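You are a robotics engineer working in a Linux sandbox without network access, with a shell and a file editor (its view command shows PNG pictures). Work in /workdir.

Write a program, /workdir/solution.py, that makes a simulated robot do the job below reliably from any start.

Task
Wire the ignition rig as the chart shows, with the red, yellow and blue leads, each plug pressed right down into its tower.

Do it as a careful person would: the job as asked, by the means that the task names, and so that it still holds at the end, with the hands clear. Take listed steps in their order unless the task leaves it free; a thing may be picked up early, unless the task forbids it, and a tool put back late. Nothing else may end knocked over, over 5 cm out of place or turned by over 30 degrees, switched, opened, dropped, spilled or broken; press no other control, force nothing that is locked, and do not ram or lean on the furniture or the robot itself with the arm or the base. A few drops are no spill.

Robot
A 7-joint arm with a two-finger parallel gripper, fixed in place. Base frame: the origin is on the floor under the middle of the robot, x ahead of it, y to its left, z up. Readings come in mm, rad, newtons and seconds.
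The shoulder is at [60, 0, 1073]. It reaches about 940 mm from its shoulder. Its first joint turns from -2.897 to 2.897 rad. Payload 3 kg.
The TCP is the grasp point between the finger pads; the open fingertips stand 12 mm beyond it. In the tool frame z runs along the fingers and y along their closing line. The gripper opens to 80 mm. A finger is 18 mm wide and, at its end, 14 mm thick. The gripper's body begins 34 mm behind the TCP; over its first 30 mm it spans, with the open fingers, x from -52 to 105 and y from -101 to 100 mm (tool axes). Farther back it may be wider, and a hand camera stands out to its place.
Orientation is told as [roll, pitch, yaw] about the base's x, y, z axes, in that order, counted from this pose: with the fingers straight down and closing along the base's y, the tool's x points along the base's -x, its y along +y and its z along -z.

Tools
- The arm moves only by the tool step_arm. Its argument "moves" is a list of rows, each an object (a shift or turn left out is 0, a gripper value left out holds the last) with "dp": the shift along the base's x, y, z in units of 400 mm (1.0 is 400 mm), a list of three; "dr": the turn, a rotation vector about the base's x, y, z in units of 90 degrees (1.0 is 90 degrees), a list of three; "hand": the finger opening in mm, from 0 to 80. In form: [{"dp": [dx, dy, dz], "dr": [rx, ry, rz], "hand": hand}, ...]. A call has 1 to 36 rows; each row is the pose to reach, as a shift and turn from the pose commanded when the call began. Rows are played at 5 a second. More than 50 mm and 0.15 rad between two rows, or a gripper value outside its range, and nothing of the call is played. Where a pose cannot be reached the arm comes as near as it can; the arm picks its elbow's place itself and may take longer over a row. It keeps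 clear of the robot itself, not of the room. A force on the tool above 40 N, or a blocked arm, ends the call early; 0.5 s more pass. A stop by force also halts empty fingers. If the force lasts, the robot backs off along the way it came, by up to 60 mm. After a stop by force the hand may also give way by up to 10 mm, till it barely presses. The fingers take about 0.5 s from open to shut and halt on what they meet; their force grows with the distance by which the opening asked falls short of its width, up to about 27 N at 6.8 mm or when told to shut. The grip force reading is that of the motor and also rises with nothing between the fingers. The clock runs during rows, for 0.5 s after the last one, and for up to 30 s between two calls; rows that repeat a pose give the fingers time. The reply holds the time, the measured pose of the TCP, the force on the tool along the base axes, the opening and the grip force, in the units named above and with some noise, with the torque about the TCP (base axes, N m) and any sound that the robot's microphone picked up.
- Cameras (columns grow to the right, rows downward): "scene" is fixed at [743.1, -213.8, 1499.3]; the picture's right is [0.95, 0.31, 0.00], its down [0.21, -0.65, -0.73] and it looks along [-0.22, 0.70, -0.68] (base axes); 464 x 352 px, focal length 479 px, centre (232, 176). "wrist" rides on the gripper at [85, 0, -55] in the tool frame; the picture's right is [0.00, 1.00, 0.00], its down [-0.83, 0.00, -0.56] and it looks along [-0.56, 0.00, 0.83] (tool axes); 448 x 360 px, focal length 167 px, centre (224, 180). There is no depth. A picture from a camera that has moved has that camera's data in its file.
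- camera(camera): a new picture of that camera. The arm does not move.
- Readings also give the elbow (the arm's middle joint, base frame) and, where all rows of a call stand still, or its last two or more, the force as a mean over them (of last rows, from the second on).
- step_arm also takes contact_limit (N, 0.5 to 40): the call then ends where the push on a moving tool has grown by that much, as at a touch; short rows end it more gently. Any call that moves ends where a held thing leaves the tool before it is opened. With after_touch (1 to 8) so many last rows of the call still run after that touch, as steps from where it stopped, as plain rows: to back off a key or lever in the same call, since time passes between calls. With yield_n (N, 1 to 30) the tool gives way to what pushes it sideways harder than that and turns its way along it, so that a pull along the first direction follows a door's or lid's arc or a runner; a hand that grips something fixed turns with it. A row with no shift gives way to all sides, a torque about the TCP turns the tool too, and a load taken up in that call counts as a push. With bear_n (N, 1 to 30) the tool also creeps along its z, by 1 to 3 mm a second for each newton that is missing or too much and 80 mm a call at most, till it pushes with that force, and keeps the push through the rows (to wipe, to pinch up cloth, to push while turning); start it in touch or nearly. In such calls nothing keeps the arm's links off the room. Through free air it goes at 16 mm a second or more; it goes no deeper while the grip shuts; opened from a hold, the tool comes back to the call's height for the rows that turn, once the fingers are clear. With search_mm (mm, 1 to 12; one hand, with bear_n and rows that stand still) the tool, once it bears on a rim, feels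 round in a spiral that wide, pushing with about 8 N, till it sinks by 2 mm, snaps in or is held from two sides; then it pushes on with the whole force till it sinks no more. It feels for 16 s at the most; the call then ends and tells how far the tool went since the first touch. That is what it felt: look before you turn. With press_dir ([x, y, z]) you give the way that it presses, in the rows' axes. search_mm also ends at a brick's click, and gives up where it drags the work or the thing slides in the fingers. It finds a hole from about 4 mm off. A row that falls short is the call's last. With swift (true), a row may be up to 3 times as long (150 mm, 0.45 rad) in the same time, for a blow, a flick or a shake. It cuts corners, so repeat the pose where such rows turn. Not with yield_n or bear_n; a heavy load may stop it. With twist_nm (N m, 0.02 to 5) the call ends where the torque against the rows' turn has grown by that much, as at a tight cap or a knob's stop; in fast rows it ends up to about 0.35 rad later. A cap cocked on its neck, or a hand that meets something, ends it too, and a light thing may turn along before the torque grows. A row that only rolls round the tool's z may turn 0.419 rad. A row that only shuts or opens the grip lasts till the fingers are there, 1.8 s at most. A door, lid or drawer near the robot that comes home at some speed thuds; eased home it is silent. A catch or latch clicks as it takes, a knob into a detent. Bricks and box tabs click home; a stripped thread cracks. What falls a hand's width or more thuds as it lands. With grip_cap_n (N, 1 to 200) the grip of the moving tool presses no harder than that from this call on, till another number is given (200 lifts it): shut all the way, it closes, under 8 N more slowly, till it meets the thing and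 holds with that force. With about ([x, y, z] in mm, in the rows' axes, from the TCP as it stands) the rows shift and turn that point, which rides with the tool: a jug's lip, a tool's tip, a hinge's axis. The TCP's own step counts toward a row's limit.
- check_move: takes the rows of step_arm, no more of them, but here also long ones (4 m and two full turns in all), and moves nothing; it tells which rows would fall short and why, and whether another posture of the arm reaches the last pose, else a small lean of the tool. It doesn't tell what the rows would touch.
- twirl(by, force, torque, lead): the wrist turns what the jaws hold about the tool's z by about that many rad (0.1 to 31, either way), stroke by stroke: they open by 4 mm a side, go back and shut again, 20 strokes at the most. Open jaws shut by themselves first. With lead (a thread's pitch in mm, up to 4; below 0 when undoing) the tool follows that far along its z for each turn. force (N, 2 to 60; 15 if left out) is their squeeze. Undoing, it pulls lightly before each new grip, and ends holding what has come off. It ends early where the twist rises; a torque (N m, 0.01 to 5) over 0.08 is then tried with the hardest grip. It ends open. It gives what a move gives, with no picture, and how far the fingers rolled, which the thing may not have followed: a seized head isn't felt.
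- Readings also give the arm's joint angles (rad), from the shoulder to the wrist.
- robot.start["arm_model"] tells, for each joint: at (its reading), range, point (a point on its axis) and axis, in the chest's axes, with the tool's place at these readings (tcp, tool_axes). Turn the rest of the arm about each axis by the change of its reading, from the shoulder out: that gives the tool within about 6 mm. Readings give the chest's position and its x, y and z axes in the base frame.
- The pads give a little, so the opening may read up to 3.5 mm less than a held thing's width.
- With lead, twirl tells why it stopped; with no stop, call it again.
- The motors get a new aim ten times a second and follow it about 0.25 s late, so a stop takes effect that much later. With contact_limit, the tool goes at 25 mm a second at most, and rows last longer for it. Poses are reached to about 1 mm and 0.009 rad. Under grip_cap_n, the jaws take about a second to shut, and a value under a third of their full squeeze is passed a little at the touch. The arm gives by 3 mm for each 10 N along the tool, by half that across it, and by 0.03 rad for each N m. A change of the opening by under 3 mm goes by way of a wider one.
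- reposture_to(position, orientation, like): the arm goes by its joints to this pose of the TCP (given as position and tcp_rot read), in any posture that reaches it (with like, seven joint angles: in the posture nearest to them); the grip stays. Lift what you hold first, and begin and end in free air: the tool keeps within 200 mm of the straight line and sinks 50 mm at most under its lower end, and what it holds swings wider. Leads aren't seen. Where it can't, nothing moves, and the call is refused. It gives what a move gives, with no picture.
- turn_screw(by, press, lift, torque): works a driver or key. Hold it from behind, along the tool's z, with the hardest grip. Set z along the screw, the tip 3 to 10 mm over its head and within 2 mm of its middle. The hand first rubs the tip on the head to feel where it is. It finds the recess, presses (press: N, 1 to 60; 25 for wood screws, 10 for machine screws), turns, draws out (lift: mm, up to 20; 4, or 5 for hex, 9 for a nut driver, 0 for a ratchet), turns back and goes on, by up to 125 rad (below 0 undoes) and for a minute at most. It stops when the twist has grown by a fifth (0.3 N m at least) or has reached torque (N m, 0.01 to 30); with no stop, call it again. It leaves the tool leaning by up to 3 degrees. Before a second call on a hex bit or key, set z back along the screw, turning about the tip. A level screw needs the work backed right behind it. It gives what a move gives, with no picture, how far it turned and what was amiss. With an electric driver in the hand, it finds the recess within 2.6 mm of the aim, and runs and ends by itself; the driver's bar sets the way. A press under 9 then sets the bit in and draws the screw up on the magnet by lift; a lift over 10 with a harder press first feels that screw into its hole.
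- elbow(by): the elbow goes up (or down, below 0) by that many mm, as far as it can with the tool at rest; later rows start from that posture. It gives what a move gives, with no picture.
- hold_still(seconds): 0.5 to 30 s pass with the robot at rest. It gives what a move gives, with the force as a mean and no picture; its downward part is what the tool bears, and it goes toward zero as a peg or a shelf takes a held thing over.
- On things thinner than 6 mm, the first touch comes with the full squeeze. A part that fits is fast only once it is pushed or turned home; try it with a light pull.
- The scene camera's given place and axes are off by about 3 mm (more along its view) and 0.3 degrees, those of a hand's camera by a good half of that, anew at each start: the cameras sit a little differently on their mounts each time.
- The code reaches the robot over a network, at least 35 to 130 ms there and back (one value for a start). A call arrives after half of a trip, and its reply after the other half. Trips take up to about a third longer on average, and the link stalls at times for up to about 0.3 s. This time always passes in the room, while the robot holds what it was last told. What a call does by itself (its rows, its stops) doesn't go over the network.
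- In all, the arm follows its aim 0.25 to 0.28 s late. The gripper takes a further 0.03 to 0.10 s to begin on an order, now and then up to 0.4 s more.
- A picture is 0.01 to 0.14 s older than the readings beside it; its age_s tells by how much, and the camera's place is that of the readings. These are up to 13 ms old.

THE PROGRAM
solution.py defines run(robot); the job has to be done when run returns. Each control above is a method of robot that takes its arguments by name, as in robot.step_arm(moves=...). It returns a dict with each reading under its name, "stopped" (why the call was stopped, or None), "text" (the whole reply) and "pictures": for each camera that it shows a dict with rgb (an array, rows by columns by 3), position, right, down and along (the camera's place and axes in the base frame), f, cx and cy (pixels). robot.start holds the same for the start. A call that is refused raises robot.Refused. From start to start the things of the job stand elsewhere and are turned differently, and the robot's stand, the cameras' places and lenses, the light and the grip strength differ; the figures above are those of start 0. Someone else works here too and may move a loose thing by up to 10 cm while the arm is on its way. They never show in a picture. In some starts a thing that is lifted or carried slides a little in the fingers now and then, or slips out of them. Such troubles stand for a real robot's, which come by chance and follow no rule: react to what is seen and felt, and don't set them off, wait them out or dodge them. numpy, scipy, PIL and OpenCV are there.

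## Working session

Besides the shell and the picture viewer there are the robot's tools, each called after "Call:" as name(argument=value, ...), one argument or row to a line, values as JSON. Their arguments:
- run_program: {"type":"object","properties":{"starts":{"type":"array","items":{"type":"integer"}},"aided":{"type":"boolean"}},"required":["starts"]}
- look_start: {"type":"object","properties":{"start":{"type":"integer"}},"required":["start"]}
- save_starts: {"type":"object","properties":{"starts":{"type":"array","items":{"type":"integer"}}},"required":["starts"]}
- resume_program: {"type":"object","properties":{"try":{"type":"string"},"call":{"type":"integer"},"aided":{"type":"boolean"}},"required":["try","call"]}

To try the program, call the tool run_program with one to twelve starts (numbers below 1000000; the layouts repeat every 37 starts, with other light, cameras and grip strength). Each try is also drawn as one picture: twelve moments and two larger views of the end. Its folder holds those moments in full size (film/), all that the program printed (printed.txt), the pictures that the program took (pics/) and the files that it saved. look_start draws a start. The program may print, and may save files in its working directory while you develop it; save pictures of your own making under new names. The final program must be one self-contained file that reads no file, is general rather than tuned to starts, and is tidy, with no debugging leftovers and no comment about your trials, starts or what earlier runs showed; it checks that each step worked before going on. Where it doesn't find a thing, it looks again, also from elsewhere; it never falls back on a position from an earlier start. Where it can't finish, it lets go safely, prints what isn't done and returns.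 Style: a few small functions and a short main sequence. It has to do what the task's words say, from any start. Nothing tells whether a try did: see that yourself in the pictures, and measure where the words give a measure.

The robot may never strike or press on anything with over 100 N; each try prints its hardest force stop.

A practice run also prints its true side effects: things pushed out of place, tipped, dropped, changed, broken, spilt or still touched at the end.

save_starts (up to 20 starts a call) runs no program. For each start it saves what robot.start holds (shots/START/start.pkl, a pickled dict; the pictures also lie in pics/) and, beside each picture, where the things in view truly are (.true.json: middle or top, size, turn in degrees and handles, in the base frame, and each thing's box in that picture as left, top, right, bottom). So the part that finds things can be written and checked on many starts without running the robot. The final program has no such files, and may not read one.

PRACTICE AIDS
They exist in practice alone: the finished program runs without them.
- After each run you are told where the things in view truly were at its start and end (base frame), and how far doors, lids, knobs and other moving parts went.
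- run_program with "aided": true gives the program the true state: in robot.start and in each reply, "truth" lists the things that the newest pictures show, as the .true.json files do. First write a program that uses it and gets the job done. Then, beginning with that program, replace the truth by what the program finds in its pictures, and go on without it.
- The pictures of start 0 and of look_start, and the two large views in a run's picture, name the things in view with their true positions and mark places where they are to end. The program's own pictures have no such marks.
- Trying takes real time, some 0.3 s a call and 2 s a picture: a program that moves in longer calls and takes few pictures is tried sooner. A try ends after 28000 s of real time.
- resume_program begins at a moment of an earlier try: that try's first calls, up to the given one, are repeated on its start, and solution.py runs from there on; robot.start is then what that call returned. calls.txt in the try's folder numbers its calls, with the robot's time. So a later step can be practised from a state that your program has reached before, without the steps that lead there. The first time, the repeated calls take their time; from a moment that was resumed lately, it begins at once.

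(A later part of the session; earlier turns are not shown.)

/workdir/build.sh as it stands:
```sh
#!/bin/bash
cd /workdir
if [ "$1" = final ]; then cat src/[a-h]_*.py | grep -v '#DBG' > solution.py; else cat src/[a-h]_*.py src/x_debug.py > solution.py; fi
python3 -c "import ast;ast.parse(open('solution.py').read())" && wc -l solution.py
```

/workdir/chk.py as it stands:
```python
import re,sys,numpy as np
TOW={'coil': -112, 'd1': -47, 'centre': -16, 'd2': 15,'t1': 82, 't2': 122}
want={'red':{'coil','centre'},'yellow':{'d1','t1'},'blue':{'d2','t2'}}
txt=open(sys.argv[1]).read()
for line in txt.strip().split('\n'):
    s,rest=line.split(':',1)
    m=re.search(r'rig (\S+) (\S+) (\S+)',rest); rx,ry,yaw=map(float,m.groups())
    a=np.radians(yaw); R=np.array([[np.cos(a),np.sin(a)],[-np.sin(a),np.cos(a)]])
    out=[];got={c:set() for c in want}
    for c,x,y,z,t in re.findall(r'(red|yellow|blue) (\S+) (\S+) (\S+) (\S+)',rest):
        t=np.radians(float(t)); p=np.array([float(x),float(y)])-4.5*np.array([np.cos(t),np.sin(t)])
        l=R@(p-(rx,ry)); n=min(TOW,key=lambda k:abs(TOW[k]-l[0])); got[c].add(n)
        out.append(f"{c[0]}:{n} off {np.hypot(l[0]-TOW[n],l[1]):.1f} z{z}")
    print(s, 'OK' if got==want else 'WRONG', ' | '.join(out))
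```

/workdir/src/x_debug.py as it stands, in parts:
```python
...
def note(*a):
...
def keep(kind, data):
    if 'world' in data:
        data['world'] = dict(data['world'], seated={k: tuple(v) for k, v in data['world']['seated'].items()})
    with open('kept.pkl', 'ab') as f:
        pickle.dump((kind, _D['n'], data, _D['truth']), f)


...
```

```bash
cd /workdir; cp solution.py harness_329.py; cp final_024.py solution.py; d=$(ls -d runs/*_start329 | tail -1); echo $d; grep -v '^[0-9]* \(cand\|inspect\|joints\|follow\|unwound\)' $d/log.txt | cut -c1-170 | head -70
```

```text
runs/029_start329
20    ! in row 12: limit [] [-1. -1.  2.]
21 thumb 24 True 4.2 [-1. -4. 24.]
22 thumb 30 True 3.4 [-3. -4. 30.]
28    ! in row 12: limit [] [-0.  0.  2.]
29 thumb 24 True 2.9 [ 2. -0. 23.]
30    ! in row 3: the force on the tool passed its limit at 40 N (the readings are from after the stop) [] [ 0. -0.  5.]
30 thumb 30 True 5.3 [ 0. -0.  5.]
44 options ['b214H:68', 'b296H:73', 'b75H:73', 'b-75H:76'] 52 1
60 clear blue (53, -82, -78) held 36 off -> (8, -130, -67) over -31 tilt 48->18 lean 0->33 turn -23
65 shut 5.4 [0.3 0.8 1.7]
89    ! in row 12: limit [] [0. 0. 2.]
90 thumb 24 True 3.4 [ 3.  2. 24.]
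91 thumb 30 True -0.4 [ 2.  0. 31.]
105 options ['t2:36', 'b214H:69', 'b296H:74', 'b75H:75', 'b-75H:80'] 52 1
114 close blue at [ 47. -97. -78.] tilt 36 [0.96 1.01 0.98 1.03 0.98 0.99 1.02]
115 check nt 5 at its end (1 is at the shoulder); short by 14.0 mm and 0.105 rad; no clear posture reaches the last pose from here; it does with the tool turned by [0.052
116 plan blue None->tester 2 end [76. 51.] cost 34.7 from [ 50. -91. -73.] tcp [4. 8. 9.] spin 60 lean 75 picklean 44 outlet -70 turn -282
119 pre blue at [ 47. -97. -78.] tilt 36 0.9
122 shut 0.0 [ 0.5 -0.3 -1.1]
124 TROUBLE the plug did not come with the fingers
151 options ['b214H:66', 'b296H:72', 'b75H:74', 'b-75H:79'] 50 1
167 clear blue (54, -82, -70) held 30 off -> (140, -135, -66) over -13 tilt 16->16 lean 25->21 turn 61
172 shut 0.2 [-0.8  0.1  0.1]
174 TROUBLE the lead is not between the fingers
201 options ['b214H:68', 'b296H:73', 'b75H:73', 'b-75H:76'] 52 1
217 clear blue (53, -88, -71) held 43 off -> (157, -135, -65) over -22 tilt 23->9 lean 0->15 turn 44
222 shut 6.1 [-0.   0.4  0. ]
246    ! in row 14: limit [] [ 0. -1.  1.]
247 thumb 24 True -0.2 [-2. -2. 23.]
261 options ['b214H:59', 'b296H:64', 'b75H:64', 'b-75H:67'] 52 1
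277 clear blue (95, -79, -69) held 36 off -> (-5, -135, -65) over -9 tilt 17->2 lean 20->21 turn -22
282 shut 5.6 [-0.1  0.3 -0.1]
286    !  ['heard: thud'] [2. 0. 0.]
312 options ['t2:17', 'b214H:59', 'b296H:64', 'b75H:67', 'b-75H:69'] 54 1
321 close blue at [ 51. -81. -77.] tilt 26 [1.03 0.99 0.96 1.   0.97 0.97 0.96]
322 plan blue None->tester 2 end [80. 47.] cost 16.9 from [ 57. -81. -71.] tcp [ 2. -0. 31.] spin -180 lean 15 picklean 28 outlet 70 turn 220
326 pre blue at [ 51. -81. -77.] tilt 26 0.94
328    ! in row 6: limit [] [-1.  0.  2.]
328 touch [-0.4  1.1 -3.9]
330 TROUBLE the fingers met something beside the lead
358 options ['t2:28', 'b214H:51', 'b296H:57', 'b-75H:58', 'b75H:59'] 54 1
367 close blue at [ 51. -81. -77.] tilt 27 [1.03 1.   0.99 0.99 0.97 0.97 0.96]
368 plan blue None->tester 2 end [81. 46.] cost 29.1 from [ 57. -81. -71.] tcp [ 2.  0. 31.] spin 0 lean 15 picklean 29 outlet 160 turn -51
371 pre blue at [ 51. -81. -77.] tilt 27 0.96
373    ! in row 5: limit [] [-1.  0.  1.]
373 touch [ 0.3 -0.4 -4.8]
375 TROUBLE the fingers met something beside the lead
403 options ['t2:29', 'b214H:54', 'b296H:60', 'b75H:61', 'b-75H:62'] 59 1
412 close blue at [ 48. -83. -77.] tilt 25 [1.   0.99 0.98 0.99 0.97 0.98 0.96]
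413 check would fall short: row 34 (row 34: the arm is stretched; short by 5.0 mm and 0.052 rad; another posture of the arm reaches the last pose)
414 plan blue None->tester 2 end [80. 46.] cost 34.0 from [ 54. -82. -71.] tcp [ 1. -0. 30.] spin -180 lean 15 picklean 26 outlet 70 turn 218
418 pre blue at [ 48. -83. -77.] tilt 25 0.96
420    ! in row 6: limit [] [-1.  0.  2.]
420 touch [-0.9  0.5 -4.2]
422 TROUBLE the fingers met something beside the lead
449 options ['t2:41', 'b214H:53', 'b296H:57', 'b75H:59', 'b-75H:60'] 56 1
458 close blue at [ 45. -84. -77.] tilt 25 [1.01 0.97 0.97 1.01 0.98 0.98 0.96]
459 check would fall short: row 34 (row 34: the arm is stretched; short by 4.0 mm and 0.052 rad; another posture of the arm reaches the last pose)
460 plan blue None->tester 2 end [80. 46.] cost 44.7 from [ 51. -83. -71.] tcp [ 3.  0. 28.] spin 0 lean 30 picklean 29 outlet 160 turn -47
463 pre blue at [ 45. -84. -77.] tilt 25 0.97
465    ! in row 5: limit [] [-0.  0.  2.]
466 shut 15.1 [-0.5 -0.1 -3.1]
470 hold blue at [118.   2.  30.] tilt 0 15.4
471    ! in row 6: limit [] [ 0. -1. -0.]
471 touch [-0.2  0.1 15.5] [ 0. -1. -0.]
472    ! in row 6: it sank and bears again, or is held from two sides ['heard: snap'] [-0.  0.  1.]
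472 search [-0.4 -0.   1.7] [-0.  0.  1.]
479    ! in row 13: limit [] [-0. -1.  1.]
480 thumb 24 True 0.0 [-5. -4. 23.]
502    ! in row 13: limit [] [-0.  0.  0.]
```

```bash
cd /workdir; ./build.sh final; cmp solution.py final_029.py && echo clean; grep -c "note(\|keep(\|_D\b\|DBG\|open(" solution.py
```

```text
1565 solution.py
clean
0
```

Call:
run_program(
  starts=[324,337,339,340,343,345,356,358,366,370,372,373],
  aided=false,
)

```text
start 324: the program ran to its end; ended at 1459 s after 633 calls; force stops 0; side effects: none; picture: runs/030_start324/film.png
truly, at the start (base frame, mm): red lead middle [394.0, 379.0, 770.0]; red plug middle [310.0, 463.0, 778.0], turned -33.0 degrees; red plug middle [458.0, 468.0, 778.0], turned -121.0 degrees; yellow lead middle [517.0, 165.0, 760.0]; yellow plug middle [431.0, 269.0, 772.0], turned -154.0 degrees; yellow plug middle [596.0, 92.0, 770.0], turned -50.0 degrees; blue lead middle [779.0, 55.0, 771.0]; blue plug middle [753.0, 133.0, 782.0], turned -135.0 degrees; blue plug middle [821.0, 154.0, 778.0], turned -67.0 degrees; ignition rig middle [598.0, 282.0, 804.0], turned -45.0 degrees; ignition board middle [545.0, 229.0, 756.0], turned -45.0 degrees
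truly, at the end (base frame, mm): red lead middle [560.0, 372.0, 825.0]; red plug middle [588.0, 297.0, 864.0], turned 84.0 degrees; red plug middle [524.0, 363.0, 864.0], turned 24.0 degrees; yellow lead middle [581.0, 248.0, 825.0]; yellow plug middle [561.0, 316.0, 864.0], turned 168.0 degrees; yellow plug middle [653.0, 222.0, 864.0], turned -149.0 degrees; blue lead middle [638.0, 251.0, 850.0]; blue plug middle [685.0, 200.0, 864.0], turned 81.0 degrees; blue plug middle [609.0, 276.0, 864.0], turned 99.0 degrees; ignition rig middle [599.0, 282.0, 804.0], turned -45.0 degrees; ignition board middle [545.0, 229.0, 756.0], turned -45.0 degrees
Trying again: the plug did not go in.

start 337: the program ran to its end; ended at 4505 s after 1943 calls; force stops 0; side effects: none; picture: runs/030_start337/film.png
truly, at the start (base frame, mm): red lead middle [309.0, 554.0, 770.0]; red plug middle [321.0, 661.0, 782.0], turned -136.0 degrees; red plug middle [390.0, 611.0, 778.0], turned -96.0 degrees; yellow lead middle [526.0, 384.0, 786.0]; yellow plug middle [382.0, 439.0, 778.0], turned -5.0 degrees; yellow plug middle [578.0, 294.0, 778.0], turned 31.0 degrees; blue lead middle [737.0, 367.0, 776.0]; blue plug middle [735.0, 424.0, 753.0], turned -26.0 degrees; blue plug middle [782.0, 345.0, 765.0], turned 92.0 degrees; ignition rig middle [543.0, 444.0, 804.0], turned -41.0 degrees; ignition board middle [493.0, 388.0, 756.0], turned -41.0 degrees
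truly, at the end (base frame, mm): red lead middle [491.0, 482.0, 846.0]; red plug middle [535.0, 458.0, 864.0], turned 38.0 degrees; red plug middle [463.0, 520.0, 864.0], turned 27.0 degrees; yellow lead middle [522.0, 399.0, 861.0]; yellow plug middle [508.0, 471.0, 865.0], turned -90.0 degrees; yellow plug middle [604.0, 395.0, 864.0], turned 115.0 degrees; blue lead middle [542.0, 395.0, 873.0]; blue plug middle [557.0, 431.0, 864.0], turned -67.0 degrees; blue plug middle [634.0, 367.0, 865.0], turned 134.0 degrees; ignition rig middle [543.0, 445.0, 804.0], turned -41.0 degrees; ignition board middle [494.0, 388.0, 756.0], turned -41.0 degrees
Trying again: the plug did not come with the fingers.
Trying again: the arm fell short of the plug.
Trying again: the plug did not come with the fingers.
Trying again: the plug is not where it was seen.
Trying again: the plug did not come with the fingers.
Trying again: the plug did not come with the fingers.
Trying again: the plug did not come with the fingers.
Trying again: the plug did not come with the fingers.

start 339: the program ran to its end; ended at 1300 s after 594 calls; force stops 0; side effects: none; picture: runs/030_start339/film.png
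truly, at the start (base frame, mm): red lead middle [549.0, -284.0, 767.0]; red plug middle [645.0, -248.0, 763.0], turned -83.0 degrees; red plug middle [561.0, -376.0, 782.0], turned 134.0 degrees; yellow lead middle [397.0, -353.0, 777.0]; yellow plug middle [431.0, -299.0, 761.0], turned 72.0 degrees; yellow plug middle [339.0, -497.0, 769.0], turned 64.0 degrees; blue lead middle [196.0, -667.0, 769.0]; blue plug middle [285.0, -708.0, 778.0], turned -170.0 degrees; blue plug middle [243.0, -740.0, 778.0], turned 114.0 degrees; ignition board middle [352.0, -471.0, 756.0], turned -135.0 degrees; ignition rig middle [405.0, -524.0, 804.0], turned -135.0 degrees
truly, at the end (base frame, mm): red lead middle [481.0, -475.0, 830.0]; red plug middle [420.0, -515.0, 864.0], turned -32.0 degrees; red plug middle [485.0, -450.0, 864.0], turned -81.0 degrees; yellow lead middle [364.0, -487.0, 861.0]; yellow plug middle [440.0, -487.0, 864.0], turned 68.0 degrees; yellow plug middle [343.0, -579.0, 864.0], turned 149.0 degrees; blue lead middle [326.0, -608.0, 845.0]; blue plug middle [322.0, -612.0, 864.0], turned -25.0 degrees; blue plug middle [395.0, -539.0, 864.0], turned -86.0 degrees; ignition rig middle [405.0, -524.0, 804.0], turned -135.0 degrees; ignition board middle [352.0, -471.0, 756.0], turned -135.0 degrees

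start 340: the program ran to its end; ended at 6648 s after 2771 calls; force stops 0; side effects: none; picture: runs/030_start340/film.png
truly, at the start (base frame, mm): red lead middle [622.0, 471.0, 766.0]; red plug middle [596.0, 575.0, 759.0], turned -107.0 degrees; red plug middle [684.0, 492.0, 763.0], turned 21.0 degrees; yellow lead middle [528.0, 219.0, 758.0]; yellow plug middle [546.0, 350.0, 767.0], turned 101.0 degrees; yellow plug middle [541.0, 74.0, 768.0], turned -145.0 degrees; blue lead middle [774.0, -30.0, 752.0]; blue plug middle [735.0, 69.0, 760.0], turned 62.0 degrees; blue plug middle [735.0, -127.0, 760.0], turned -73.0 degrees; ignition rig middle [647.0, 201.0, 804.0], turned -90.0 degrees; ignition board middle [572.0, 201.0, 756.0], turned -90.0 degrees
truly, at the end (base frame, mm): red lead middle [681.0, 248.0, 824.0]; red plug middle [651.0, 311.0, 864.0], turned -36.0 degrees; red plug middle [652.0, 216.0, 864.0], turned -29.0 degrees; yellow lead middle [623.0, 144.0, 886.0]; yellow plug middle [645.0, 246.0, 864.0], turned -131.0 degrees; yellow plug middle [647.0, 116.0, 864.0], turned -118.0 degrees; blue lead middle [640.0, 84.0, 832.0]; blue plug middle [653.0, 78.0, 864.0], turned -16.0 degrees; blue plug middle [647.0, 182.0, 864.0], turned -98.0 degrees; ignition rig middle [648.0, 202.0, 804.0], turned -90.0 degrees; ignition board middle [572.0, 201.0, 756.0], turned -90.0 degrees
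Trying again: the arm fell short of the plug.
Trying again: the fingers met something beside the lead.
Trying again: the arm fell short of the lead.
Trying again: the fingers met something beside the lead.
Trying again: the lead is not between the fingers.
Trying again: the rig is not where it was.
Trying again: the fingers met something beside the lead.
Trying again: the fingers met something beside the lead.

start 343: the program ran to its end; ended at 7367 s after 3183 calls; force stops 2, the hardest at 40 N; side effects: none; picture: runs/030_start343/film.png
truly, at the start (base frame, mm): red lead middle [449.0, 689.0, 762.0]; red plug middle [438.0, 757.0, 760.0], turned -50.0 degrees; red plug middle [512.0, 688.0, 761.0], turned 68.0 degrees; yellow lead middle [490.0, 368.0, 758.0]; yellow plug middle [402.0, 451.0, 766.0], turned 133.0 degrees; yellow plug middle [571.0, 269.0, 776.0], turned -29.0 degrees; blue lead middle [767.0, 299.0, 764.0]; blue plug middle [808.0, 389.0, 765.0], turned -89.0 degrees; blue plug middle [846.0, 346.0, 761.0], turned -159.0 degrees
truly, at the end (base frame, mm): red lead middle [556.0, 512.0, 836.0]; red plug middle [598.0, 461.0, 864.0], turned 15.0 degrees; red plug middle [530.0, 530.0, 864.0], turned 9.0 degrees; yellow lead middle [617.0, 427.0, 875.0]; yellow plug middle [663.0, 396.0, 864.0], turned 83.0 degrees; yellow plug middle [575.0, 483.0, 865.0], turned -5.0 degrees; blue lead middle [705.0, 415.0, 840.0]; blue plug middle [619.0, 440.0, 864.0], turned 11.0 degrees; blue plug middle [691.0, 368.0, 864.0], turned 81.0 degrees; ignition rig middle [605.0, 449.0, 804.0], turned -45.0 degrees; ignition board middle [552.0, 396.0, 756.0], turned -45.0 degrees
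Trying again: the lead caught on something or slipped out.
Trying again: the plug did not go in.
Trying again: the fingers met something beside the lead.
Trying again: the plug did not come with the fingers.
Trying again: the fingers met something beside the lead.
Trying again: the fingers met something beside the lead.
Trying again: the fingers met something beside the lead.
Trying again: the fingers met something beside the lead.
Trying again: the fingers met something beside the lead.
Trying again: the fingers met something beside the lead.
Trying again: the plug did not come with the fingers.

start 345: the program ran to its end; ended at 4962 s after 2263 calls; force stops 0; side effects: none; picture: runs/030_start345/film.png
truly, at the start (base frame, mm): red lead middle [389.0, 566.0, 767.0]; red plug middle [384.0, 646.0, 778.0], turned -155.0 degrees; red plug middle [528.0, 595.0, 757.0], turned 180.0 degrees; yellow lead middle [490.0, 338.0, 768.0]; yellow plug middle [424.0, 437.0, 778.0], turned -167.0 degrees; yellow plug middle [587.0, 292.0, 778.0], turned -73.0 degrees; blue lead middle [812.0, 212.0, 772.0]; blue plug middle [841.0, 263.0, 769.0], turned -122.0 degrees; blue plug middle [866.0, 231.0, 761.0], turned 78.0 degrees; ignition board middle [558.0, 327.0, 756.0], turned -43.0 degrees; ignition rig middle [610.0, 382.0, 804.0], turned -43.0 degrees
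truly, at the end (base frame, mm): red lead middle [589.0, 404.0, 832.0]; red plug middle [603.0, 395.0, 864.0], turned 21.0 degrees; red plug middle [533.0, 461.0, 864.0], turned 12.0 degrees; yellow lead middle [581.0, 361.0, 828.0]; yellow plug middle [667.0, 330.0, 864.0], turned 121.0 degrees; yellow plug middle [576.0, 410.0, 864.0], turned -87.0 degrees; blue lead middle [595.0, 347.0, 871.0]; blue plug middle [617.0, 372.0, 864.0], turned 169.0 degrees; blue plug middle [694.0, 298.0, 864.0], turned -177.0 degrees; ignition rig middle [610.0, 382.0, 804.0], turned -44.0 degrees; ignition board middle [558.0, 328.0, 756.0], turned -43.0 degrees
Trying again: the fingers met something beside the lead.
Trying again: the fingers met something beside the lead.
Trying again: the lead is not between the fingers.

start 356: the program ran to its end; ended at 1650 s after 727 calls; force stops 0; side effects: none; picture: runs/030_start356/film.png
truly, at the start (base frame, mm): red lead middle [249.0, 765.0, 770.0]; red plug middle [335.0, 810.0, 778.0], turned 132.0 degrees; red plug middle [326.0, 736.0, 782.0], turned -135.0 degrees; yellow lead middle [389.0, 576.0, 781.0]; yellow plug middle [329.0, 692.0, 777.0], turned 49.0 degrees; yellow plug middle [460.0, 461.0, 782.0], turned -135.0 degrees; blue lead middle [724.0, 472.0, 784.0]; blue plug middle [673.0, 561.0, 759.0], turned -8.0 degrees; blue plug middle [714.0, 475.0, 766.0], turned -12.0 degrees
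truly, at the end (base frame, mm): red lead middle [452.0, 635.0, 845.0]; red plug middle [466.0, 595.0, 864.0], turned 56.0 degrees; red plug middle [399.0, 660.0, 864.0], turned 10.0 degrees; yellow lead middle [443.0, 569.0, 835.0]; yellow plug middle [437.0, 614.0, 864.0], turned 176.0 degrees; yellow plug middle [529.0, 519.0, 864.0], turned -132.0 degrees; blue lead middle [525.0, 519.0, 876.0]; blue plug middle [565.0, 495.0, 864.0], turned 12.0 degrees; blue plug middle [488.0, 567.0, 864.0], turned -45.0 degrees; ignition rig middle [474.0, 580.0, 804.0], turned -45.0 degrees; ignition board middle [421.0, 527.0, 756.0], turned -45.0 degrees
Trying again: the fingers met something beside the lead.
Trying again: the plug did not go in.
Trying again: the fingers met something beside the lead.
Trying again: the fingers met something beside the lead.

start 358: the program ran to its end; ended at 1219 s after 528 calls; force stops 0; side effects: none; picture: runs/030_start358/film.png
truly, at the start (base frame, mm): red lead middle [314.0, 679.0, 767.0]; red plug middle [208.0, 727.0, 778.0], turned -159.0 degrees; red plug middle [412.0, 708.0, 777.0], turned 7.0 degrees; yellow lead middle [404.0, 407.0, 773.0]; yellow plug middle [323.0, 495.0, 778.0], turned -28.0 degrees; yellow plug middle [510.0, 356.0, 778.0], turned 95.0 degrees; blue lead middle [611.0, 296.0, 768.0]; blue plug middle [697.0, 417.0, 765.0], turned -155.0 degrees; blue plug middle [694.0, 227.0, 778.0], turned -142.0 degrees
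truly, at the end (base frame, mm): red lead middle [441.0, 595.0, 853.0]; red plug middle [478.0, 524.0, 864.0], turned 43.0 degrees; red plug middle [413.0, 593.0, 864.0], turned 24.0 degrees; yellow lead middle [525.0, 496.0, 846.0]; yellow plug middle [546.0, 448.0, 864.0], turned -16.0 degrees; yellow plug middle [458.0, 545.0, 864.0], turned 4.0 degrees; blue lead middle [615.0, 482.0, 835.0]; blue plug middle [501.0, 498.0, 864.0], turned -6.0 degrees; blue plug middle [573.0, 422.0, 864.0], turned 25.0 degrees; ignition rig middle [486.0, 509.0, 804.0], turned -47.0 degrees; ignition board middle [431.0, 458.0, 756.0], turned -47.0 degrees

start 366: the program ran to its end; ended at 1343 s after 580 calls; force stops 0; side effects: none; picture: runs/030_start366/film.png
truly, at the start (base frame, mm): red lead middle [348.0, 631.0, 771.0]; red plug middle [412.0, 709.0, 778.0], turned -59.0 degrees; red plug middle [405.0, 648.0, 782.0], turned -135.0 degrees; yellow lead middle [497.0, 437.0, 768.0]; yellow plug middle [347.0, 464.0, 769.0], turned 29.0 degrees; yellow plug middle [581.0, 348.0, 770.0], turned 23.0 degrees; blue lead middle [742.0, 381.0, 767.0]; blue plug middle [743.0, 444.0, 765.0], turned -169.0 degrees; blue plug middle [831.0, 368.0, 761.0], turned 72.0 degrees; ignition board middle [501.0, 439.0, 756.0], turned -45.0 degrees; ignition rig middle [554.0, 492.0, 804.0], turned -45.0 degrees
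truly, at the end (base frame, mm): red lead middle [503.0, 569.0, 832.0]; red plug middle [545.0, 508.0, 864.0], turned 49.0 degrees; red plug middle [479.0, 573.0, 864.0], turned 23.0 degrees; yellow lead middle [522.0, 419.0, 866.0]; yellow plug middle [520.0, 521.0, 864.0], turned -94.0 degrees; yellow plug middle [608.0, 435.0, 864.0], turned -175.0 degrees; blue lead middle [594.0, 490.0, 865.0]; blue plug middle [567.0, 487.0, 864.0], turned 60.0 degrees; blue plug middle [645.0, 408.0, 864.0], turned 13.0 degrees; ignition rig middle [554.0, 493.0, 804.0], turned -45.0 degrees; ignition board middle [501.0, 439.0, 756.0], turned -45.0 degrees

start 370: the program ran to its end; ended at 1850 s after 827 calls; force stops 0; side effects: none; picture: runs/030_start370/film.png
truly, at the start (base frame, mm): red lead middle [599.0, 649.0, 783.0]; red plug middle [532.0, 693.0, 753.0], turned -34.0 degrees; red plug middle [508.0, 630.0, 763.0], turned 24.0 degrees; yellow lead middle [477.0, 348.0, 772.0]; yellow plug middle [406.0, 474.0, 778.0], turned -61.0 degrees; yellow plug middle [588.0, 328.0, 782.0], turned -139.0 degrees; blue lead middle [780.0, 306.0, 778.0]; blue plug middle [761.0, 433.0, 762.0], turned -165.0 degrees; blue plug middle [816.0, 282.0, 772.0], turned 2.0 degrees
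truly, at the end (base frame, mm): red lead middle [568.0, 520.0, 856.0]; red plug middle [599.0, 463.0, 864.0], turned 75.0 degrees; red plug middle [539.0, 532.0, 864.0], turned 12.0 degrees; yellow lead middle [563.0, 463.0, 855.0]; yellow plug middle [659.0, 385.0, 864.0], turned -180.0 degrees; yellow plug middle [573.0, 482.0, 864.0], turned 175.0 degrees; blue lead middle [603.0, 363.0, 842.0]; blue plug middle [685.0, 353.0, 864.0], turned -160.0 degrees; blue plug middle [619.0, 431.0, 864.0], turned -90.0 degrees; ignition rig middle [609.0, 446.0, 804.0], turned -49.0 degrees; ignition board middle [552.0, 396.0, 756.0], turned -49.0 degrees
Trying again: the fingers met something beside the lead.
Trying again: the fingers met something beside the lead.

start 372: the program ran to its end; ended at 1079 s after 471 calls; force stops 0; side effects: none; picture: runs/030_start372/film.png
truly, at the start (base frame, mm): red lead middle [283.0, 605.0, 770.0]; red plug middle [374.0, 619.0, 778.0], turned 131.0 degrees; red plug middle [361.0, 576.0, 782.0], turned -139.0 degrees; yellow lead middle [378.0, 275.0, 761.0]; yellow plug middle [298.0, 398.0, 771.0], turned -131.0 degrees; yellow plug middle [452.0, 196.0, 771.0], turned -59.0 degrees; blue lead middle [613.0, 309.0, 826.0]; blue plug middle [578.0, 236.0, 778.0], turned -165.0 degrees; blue plug middle [708.0, 288.0, 778.0], turned 72.0 degrees; ignition rig middle [498.0, 411.0, 804.0], turned -49.0 degrees; ignition board middle [442.0, 361.0, 756.0], turned -49.0 degrees
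truly, at the end (base frame, mm): red lead middle [451.0, 477.0, 837.0]; red plug middle [491.0, 426.0, 864.0], turned 43.0 degrees; red plug middle [429.0, 495.0, 864.0], turned 9.0 degrees; yellow lead middle [499.0, 356.0, 823.0]; yellow plug middle [466.0, 442.0, 864.0], turned -111.0 degrees; yellow plug middle [548.0, 348.0, 864.0], turned -158.0 degrees; blue lead middle [558.0, 381.0, 936.0]; blue plug middle [512.0, 401.0, 865.0], turned 13.0 degrees; blue plug middle [581.0, 322.0, 864.0], turned 53.0 degrees; ignition rig middle [498.0, 411.0, 804.0], turned -49.0 degrees; ignition board middle [442.0, 361.0, 756.0], turned -49.0 degrees

start 373: the program ran to its end; ended at 1890 s after 860 calls; force stops 0; side effects: none; picture: runs/030_start373/film.png
truly, at the start (base frame, mm): red lead middle [360.0, 597.0, 768.0]; red plug middle [418.0, 663.0, 778.0], turned 76.0 degrees; red plug middle [413.0, 486.0, 778.0], turned -148.0 degrees; yellow lead middle [459.0, 328.0, 769.0]; yellow plug middle [395.0, 429.0, 778.0], turned -125.0 degrees; yellow plug middle [573.0, 239.0, 776.0], turned 90.0 degrees; blue lead middle [784.0, 167.0, 776.0]; blue plug middle [794.0, 322.0, 766.0], turned -74.0 degrees; blue plug middle [825.0, 135.0, 761.0], turned -101.0 degrees; ignition board middle [532.0, 344.0, 756.0], turned -45.0 degrees; ignition rig middle [585.0, 398.0, 804.0], turned -45.0 degrees
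truly, at the end (base frame, mm): red lead middle [550.0, 497.0, 821.0]; red plug middle [578.0, 411.0, 864.0], turned 28.0 degrees; red plug middle [506.0, 480.0, 865.0], turned 86.0 degrees; yellow lead middle [551.0, 358.0, 841.0]; yellow plug middle [549.0, 428.0, 864.0], turned -136.0 degrees; yellow plug middle [639.0, 342.0, 864.0], turned 156.0 degrees; blue lead middle [599.0, 315.0, 854.0]; blue plug middle [593.0, 384.0, 864.0], turned -131.0 degrees; blue plug middle [668.0, 311.0, 864.0], turned -160.0 degrees; ignition rig middle [585.0, 398.0, 804.0], turned -45.0 degrees; ignition board middle [532.0, 344.0, 756.0], turned -45.0 degrees
Trying again: the arm fell short of the plug.
```

```bash
cd /workdir; cat > /tmp/r30.txt <<'EOF'
324: red 588 297 864 84 red 524 363 864 24 yellow 561 316 864 168 yellow 653 222 864 -149 blue 685 200 864 81 blue 609 276 864 99 rig 599 282 -45
337: red 535 458 864 38 red 463 520 864 27 yellow 508 471 865 -90 yellow 604 395 864 115 blue 557 431 864 -67 blue 634 367 865 134 rig 543 445 -41
339: red 420 -515 864 -32 red 485 -450 864 -81 yellow 440 -487 864 68 yellow 343 -579 864 149 blue 322 -612 864 -25 blue 395 -539 864 -86 rig 405 -524 -135
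340: red 651 311 864 -36 red 652 216 864 -29 yellow 645 246 864 -131 yellow 647 116 864 -118 blue 653 78 864 -16 blue 647 182 864 -98 rig 648 202 -90
343: red 598 461 864 15 red 530 530 864 9 yellow 663 396 864 83 yellow 575 483 865 -5 blue 619 440 864 11 blue 691 368 864 81 rig 605 449 -45
345: red 603 395 864 21 red 533 461 864 12 yellow 667 330 864 121 yellow 576 410 864 -87 blue 617 372 864 169 blue 694 298 864 -177 rig 610 382 -44
356: red 466 595 864 56 red 399 660 864 10 yellow 437 614 864 176 yellow 529 519 864 -132 blue 565 495 864 12 blue 488 567 864 -45 rig 474 580 -45
358: red 478 524 864 43 red 413 593 864 24 yellow 546 448 864 -16 yellow 458 545 864 4 blue 501 498 864 -6 blue 573 422 864 25 rig 486 509 -47
366: red 545 508 864 49 red 479 573 864 23 yellow 520 521 864 -94 yellow 608 435 864 -175 blue 567 487 864 60 blue 645 408 864 13 rig 554 493 -45
370: red 599 463 864 75 red 539 532 864 12 yellow 659 385 864 -180 yellow 573 482 864 175 blue 685 353 864 -160 blue 619 431 864 -90 rig 609 446 -49
372: red 491 426 864 43 red 429 495 864 9 yellow 466 442 864 -111 yellow 548 348 864 -158 blue 512 401 865 13 blue 581 322 864 53 rig 498 411 -49
373: red 578 411 864 28 red 506 480 865 86 yellow 549 428 864 -136 yellow 639 342 864 156 blue 593 384 864 -131 blue 668 311 864 -160 rig 585 398 -45
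EOF
python3 chk.py /tmp/r30.txt; grep -l "Not done" runs/030_*/printed.txt; cat runs/030_*/printed.txt | sort | uniq -c; for f in runs/030_*/printed.txt; do grep -c Trying $f; done | tr '\n' ' '; cmp solution.py runs/030_start373/solution.py && echo same; grep -n "#" solution.py | grep -v -- "-----"
```

```text
324 OK r:centre off 0.8 z864 | r:coil off 0.1 z864 | y:d1 off 0.4 z864 | y:t1 off 0.3 z864 | b:t2 off 1.0 z864 | b:d2 off 0.2 z864
337 OK r:centre off 0.6 z864 | r:coil off 0.7 z864 | y:d1 off 0.6 z865 | y:t1 off 1.1 z864 | b:d2 off 0.9 z864 | b:t2 off 2.4 z865
339 OK r:centre off 0.1 z864 | r:coil off 0.8 z864 | y:d1 off 0.4 z864 | y:t1 off 0.7 z864 | b:t2 off 0.8 z864 | b:d2 off 0.3 z864
340 OK r:coil off 0.7 z864 | r:centre off 0.2 z864 | y:d1 off 0.4 z864 | y:t1 off 1.1 z864 | b:t2 off 1.0 z864 | b:d2 off 0.7 z864
343 OK r:centre off 0.5 z864 | r:coil off 1.1 z864 | y:t1 off 0.7 z864 | y:d1 off 1.7 z865 | b:d2 off 1.3 z864 | b:t2 off 1.3 z864
345 OK r:centre off 0.4 z864 | r:coil off 0.9 z864 | y:t1 off 1.2 z864 | y:d1 off 0.5 z864 | b:d2 off 0.8 z864 | b:t2 off 1.2 z864
356 OK r:centre off 0.8 z864 | r:coil off 0.2 z864 | y:d1 off 0.9 z864 | y:t1 off 0.3 z864 | b:t2 off 0.5 z864 | b:d2 off 0.8 z864
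358 OK r:centre off 0.4 z864 | r:coil off 0.8 z864 | y:t1 off 0.3 z864 | y:d1 off 1.4 z864 | b:d2 off 0.5 z864 | b:t2 off 0.4 z864
366 OK r:centre off 0.7 z864 | r:coil off 1.0 z864 | y:d1 off 0.9 z864 | y:t1 off 0.6 z864 | b:d2 off 0.7 z864 | b:t2 off 0.4 z864
370 OK r:centre off 0.9 z864 | r:coil off 1.1 z864 | y:t1 off 1.1 z864 | y:d1 off 0.7 z864 | b:t2 off 0.6 z864 | b:d2 off 0.8 z864
372 OK r:centre off 0.3 z864 | r:coil off 1.2 z864 | y:d1 off 0.5 z864 | y:t1 off 0.7 z864 | b:d2 off 0.4 z865 | b:t2 off 0.6 z864
373 OK r:centre off 0.5 z864 | r:coil off 1.7 z865 | y:d1 off 0.5 z864 | y:t1 off 0.2 z864 | b:d2 off 0.3 z864 | b:t2 off 1.3 z864
      1 Trying again: the arm fell short of the lead.
      3 Trying again: the arm fell short of the plug.
     18 Trying again: the fingers met something beside the lead.
      1 Trying again: the lead caught on something or slipped out.
      2 Trying again: the lead is not between the fingers.
      8 Trying again: the plug did not come with the fingers.
      3 Trying again: the plug did not go in.
      1 Trying again: the plug is not where it was seen.
      1 Trying again: the rig is not where it was.
1 8 0 8 11 3 4 0 0 2 0 1 same
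25:# Where the chart draws the plug on each of the towers, from the middle of its lower edge.
30:# Solids of the rig and its board: (x, y, half length, half width, corner radius, top).
256:# Cylinders of a plug: (middle, axis, half length, radius).
651:# Points on the hand and the wrist (tool frame), with some room to spare.
659:# A plug in a tower. It is final once it is right down and its cable is out of the way, and latched
660:# from when it is heard or felt to be right down until a pop is heard.
1005:# A plug that is to go from the board, a block or a tower (source) to a holder. The cable runs towards
1006:# end (rig frame); with hang, the lead is first lifted till it hangs, and its other plug is landed there.
```

View /workdir/runs/030_start343/film.png

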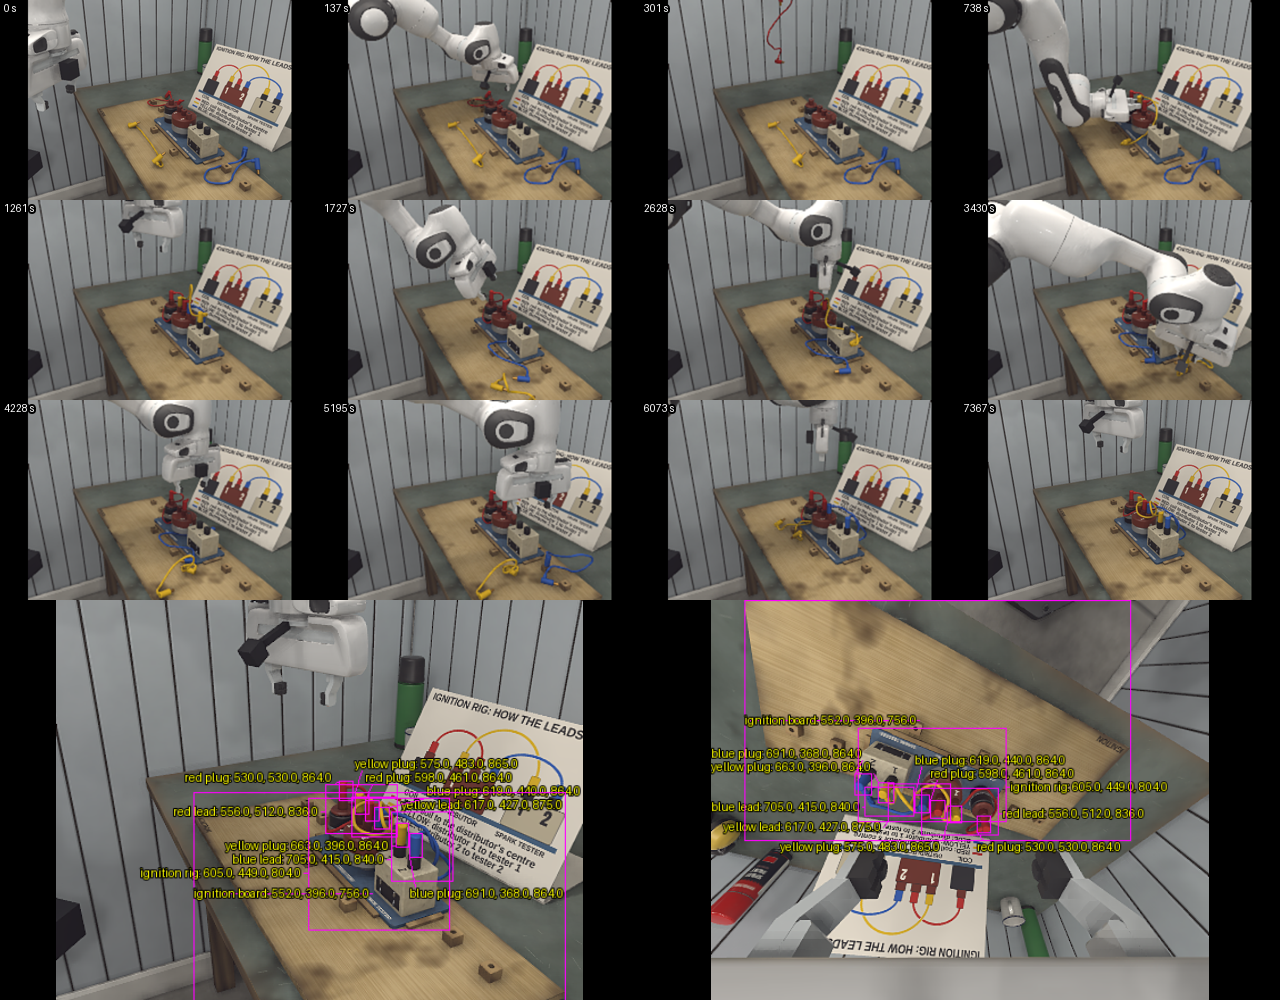

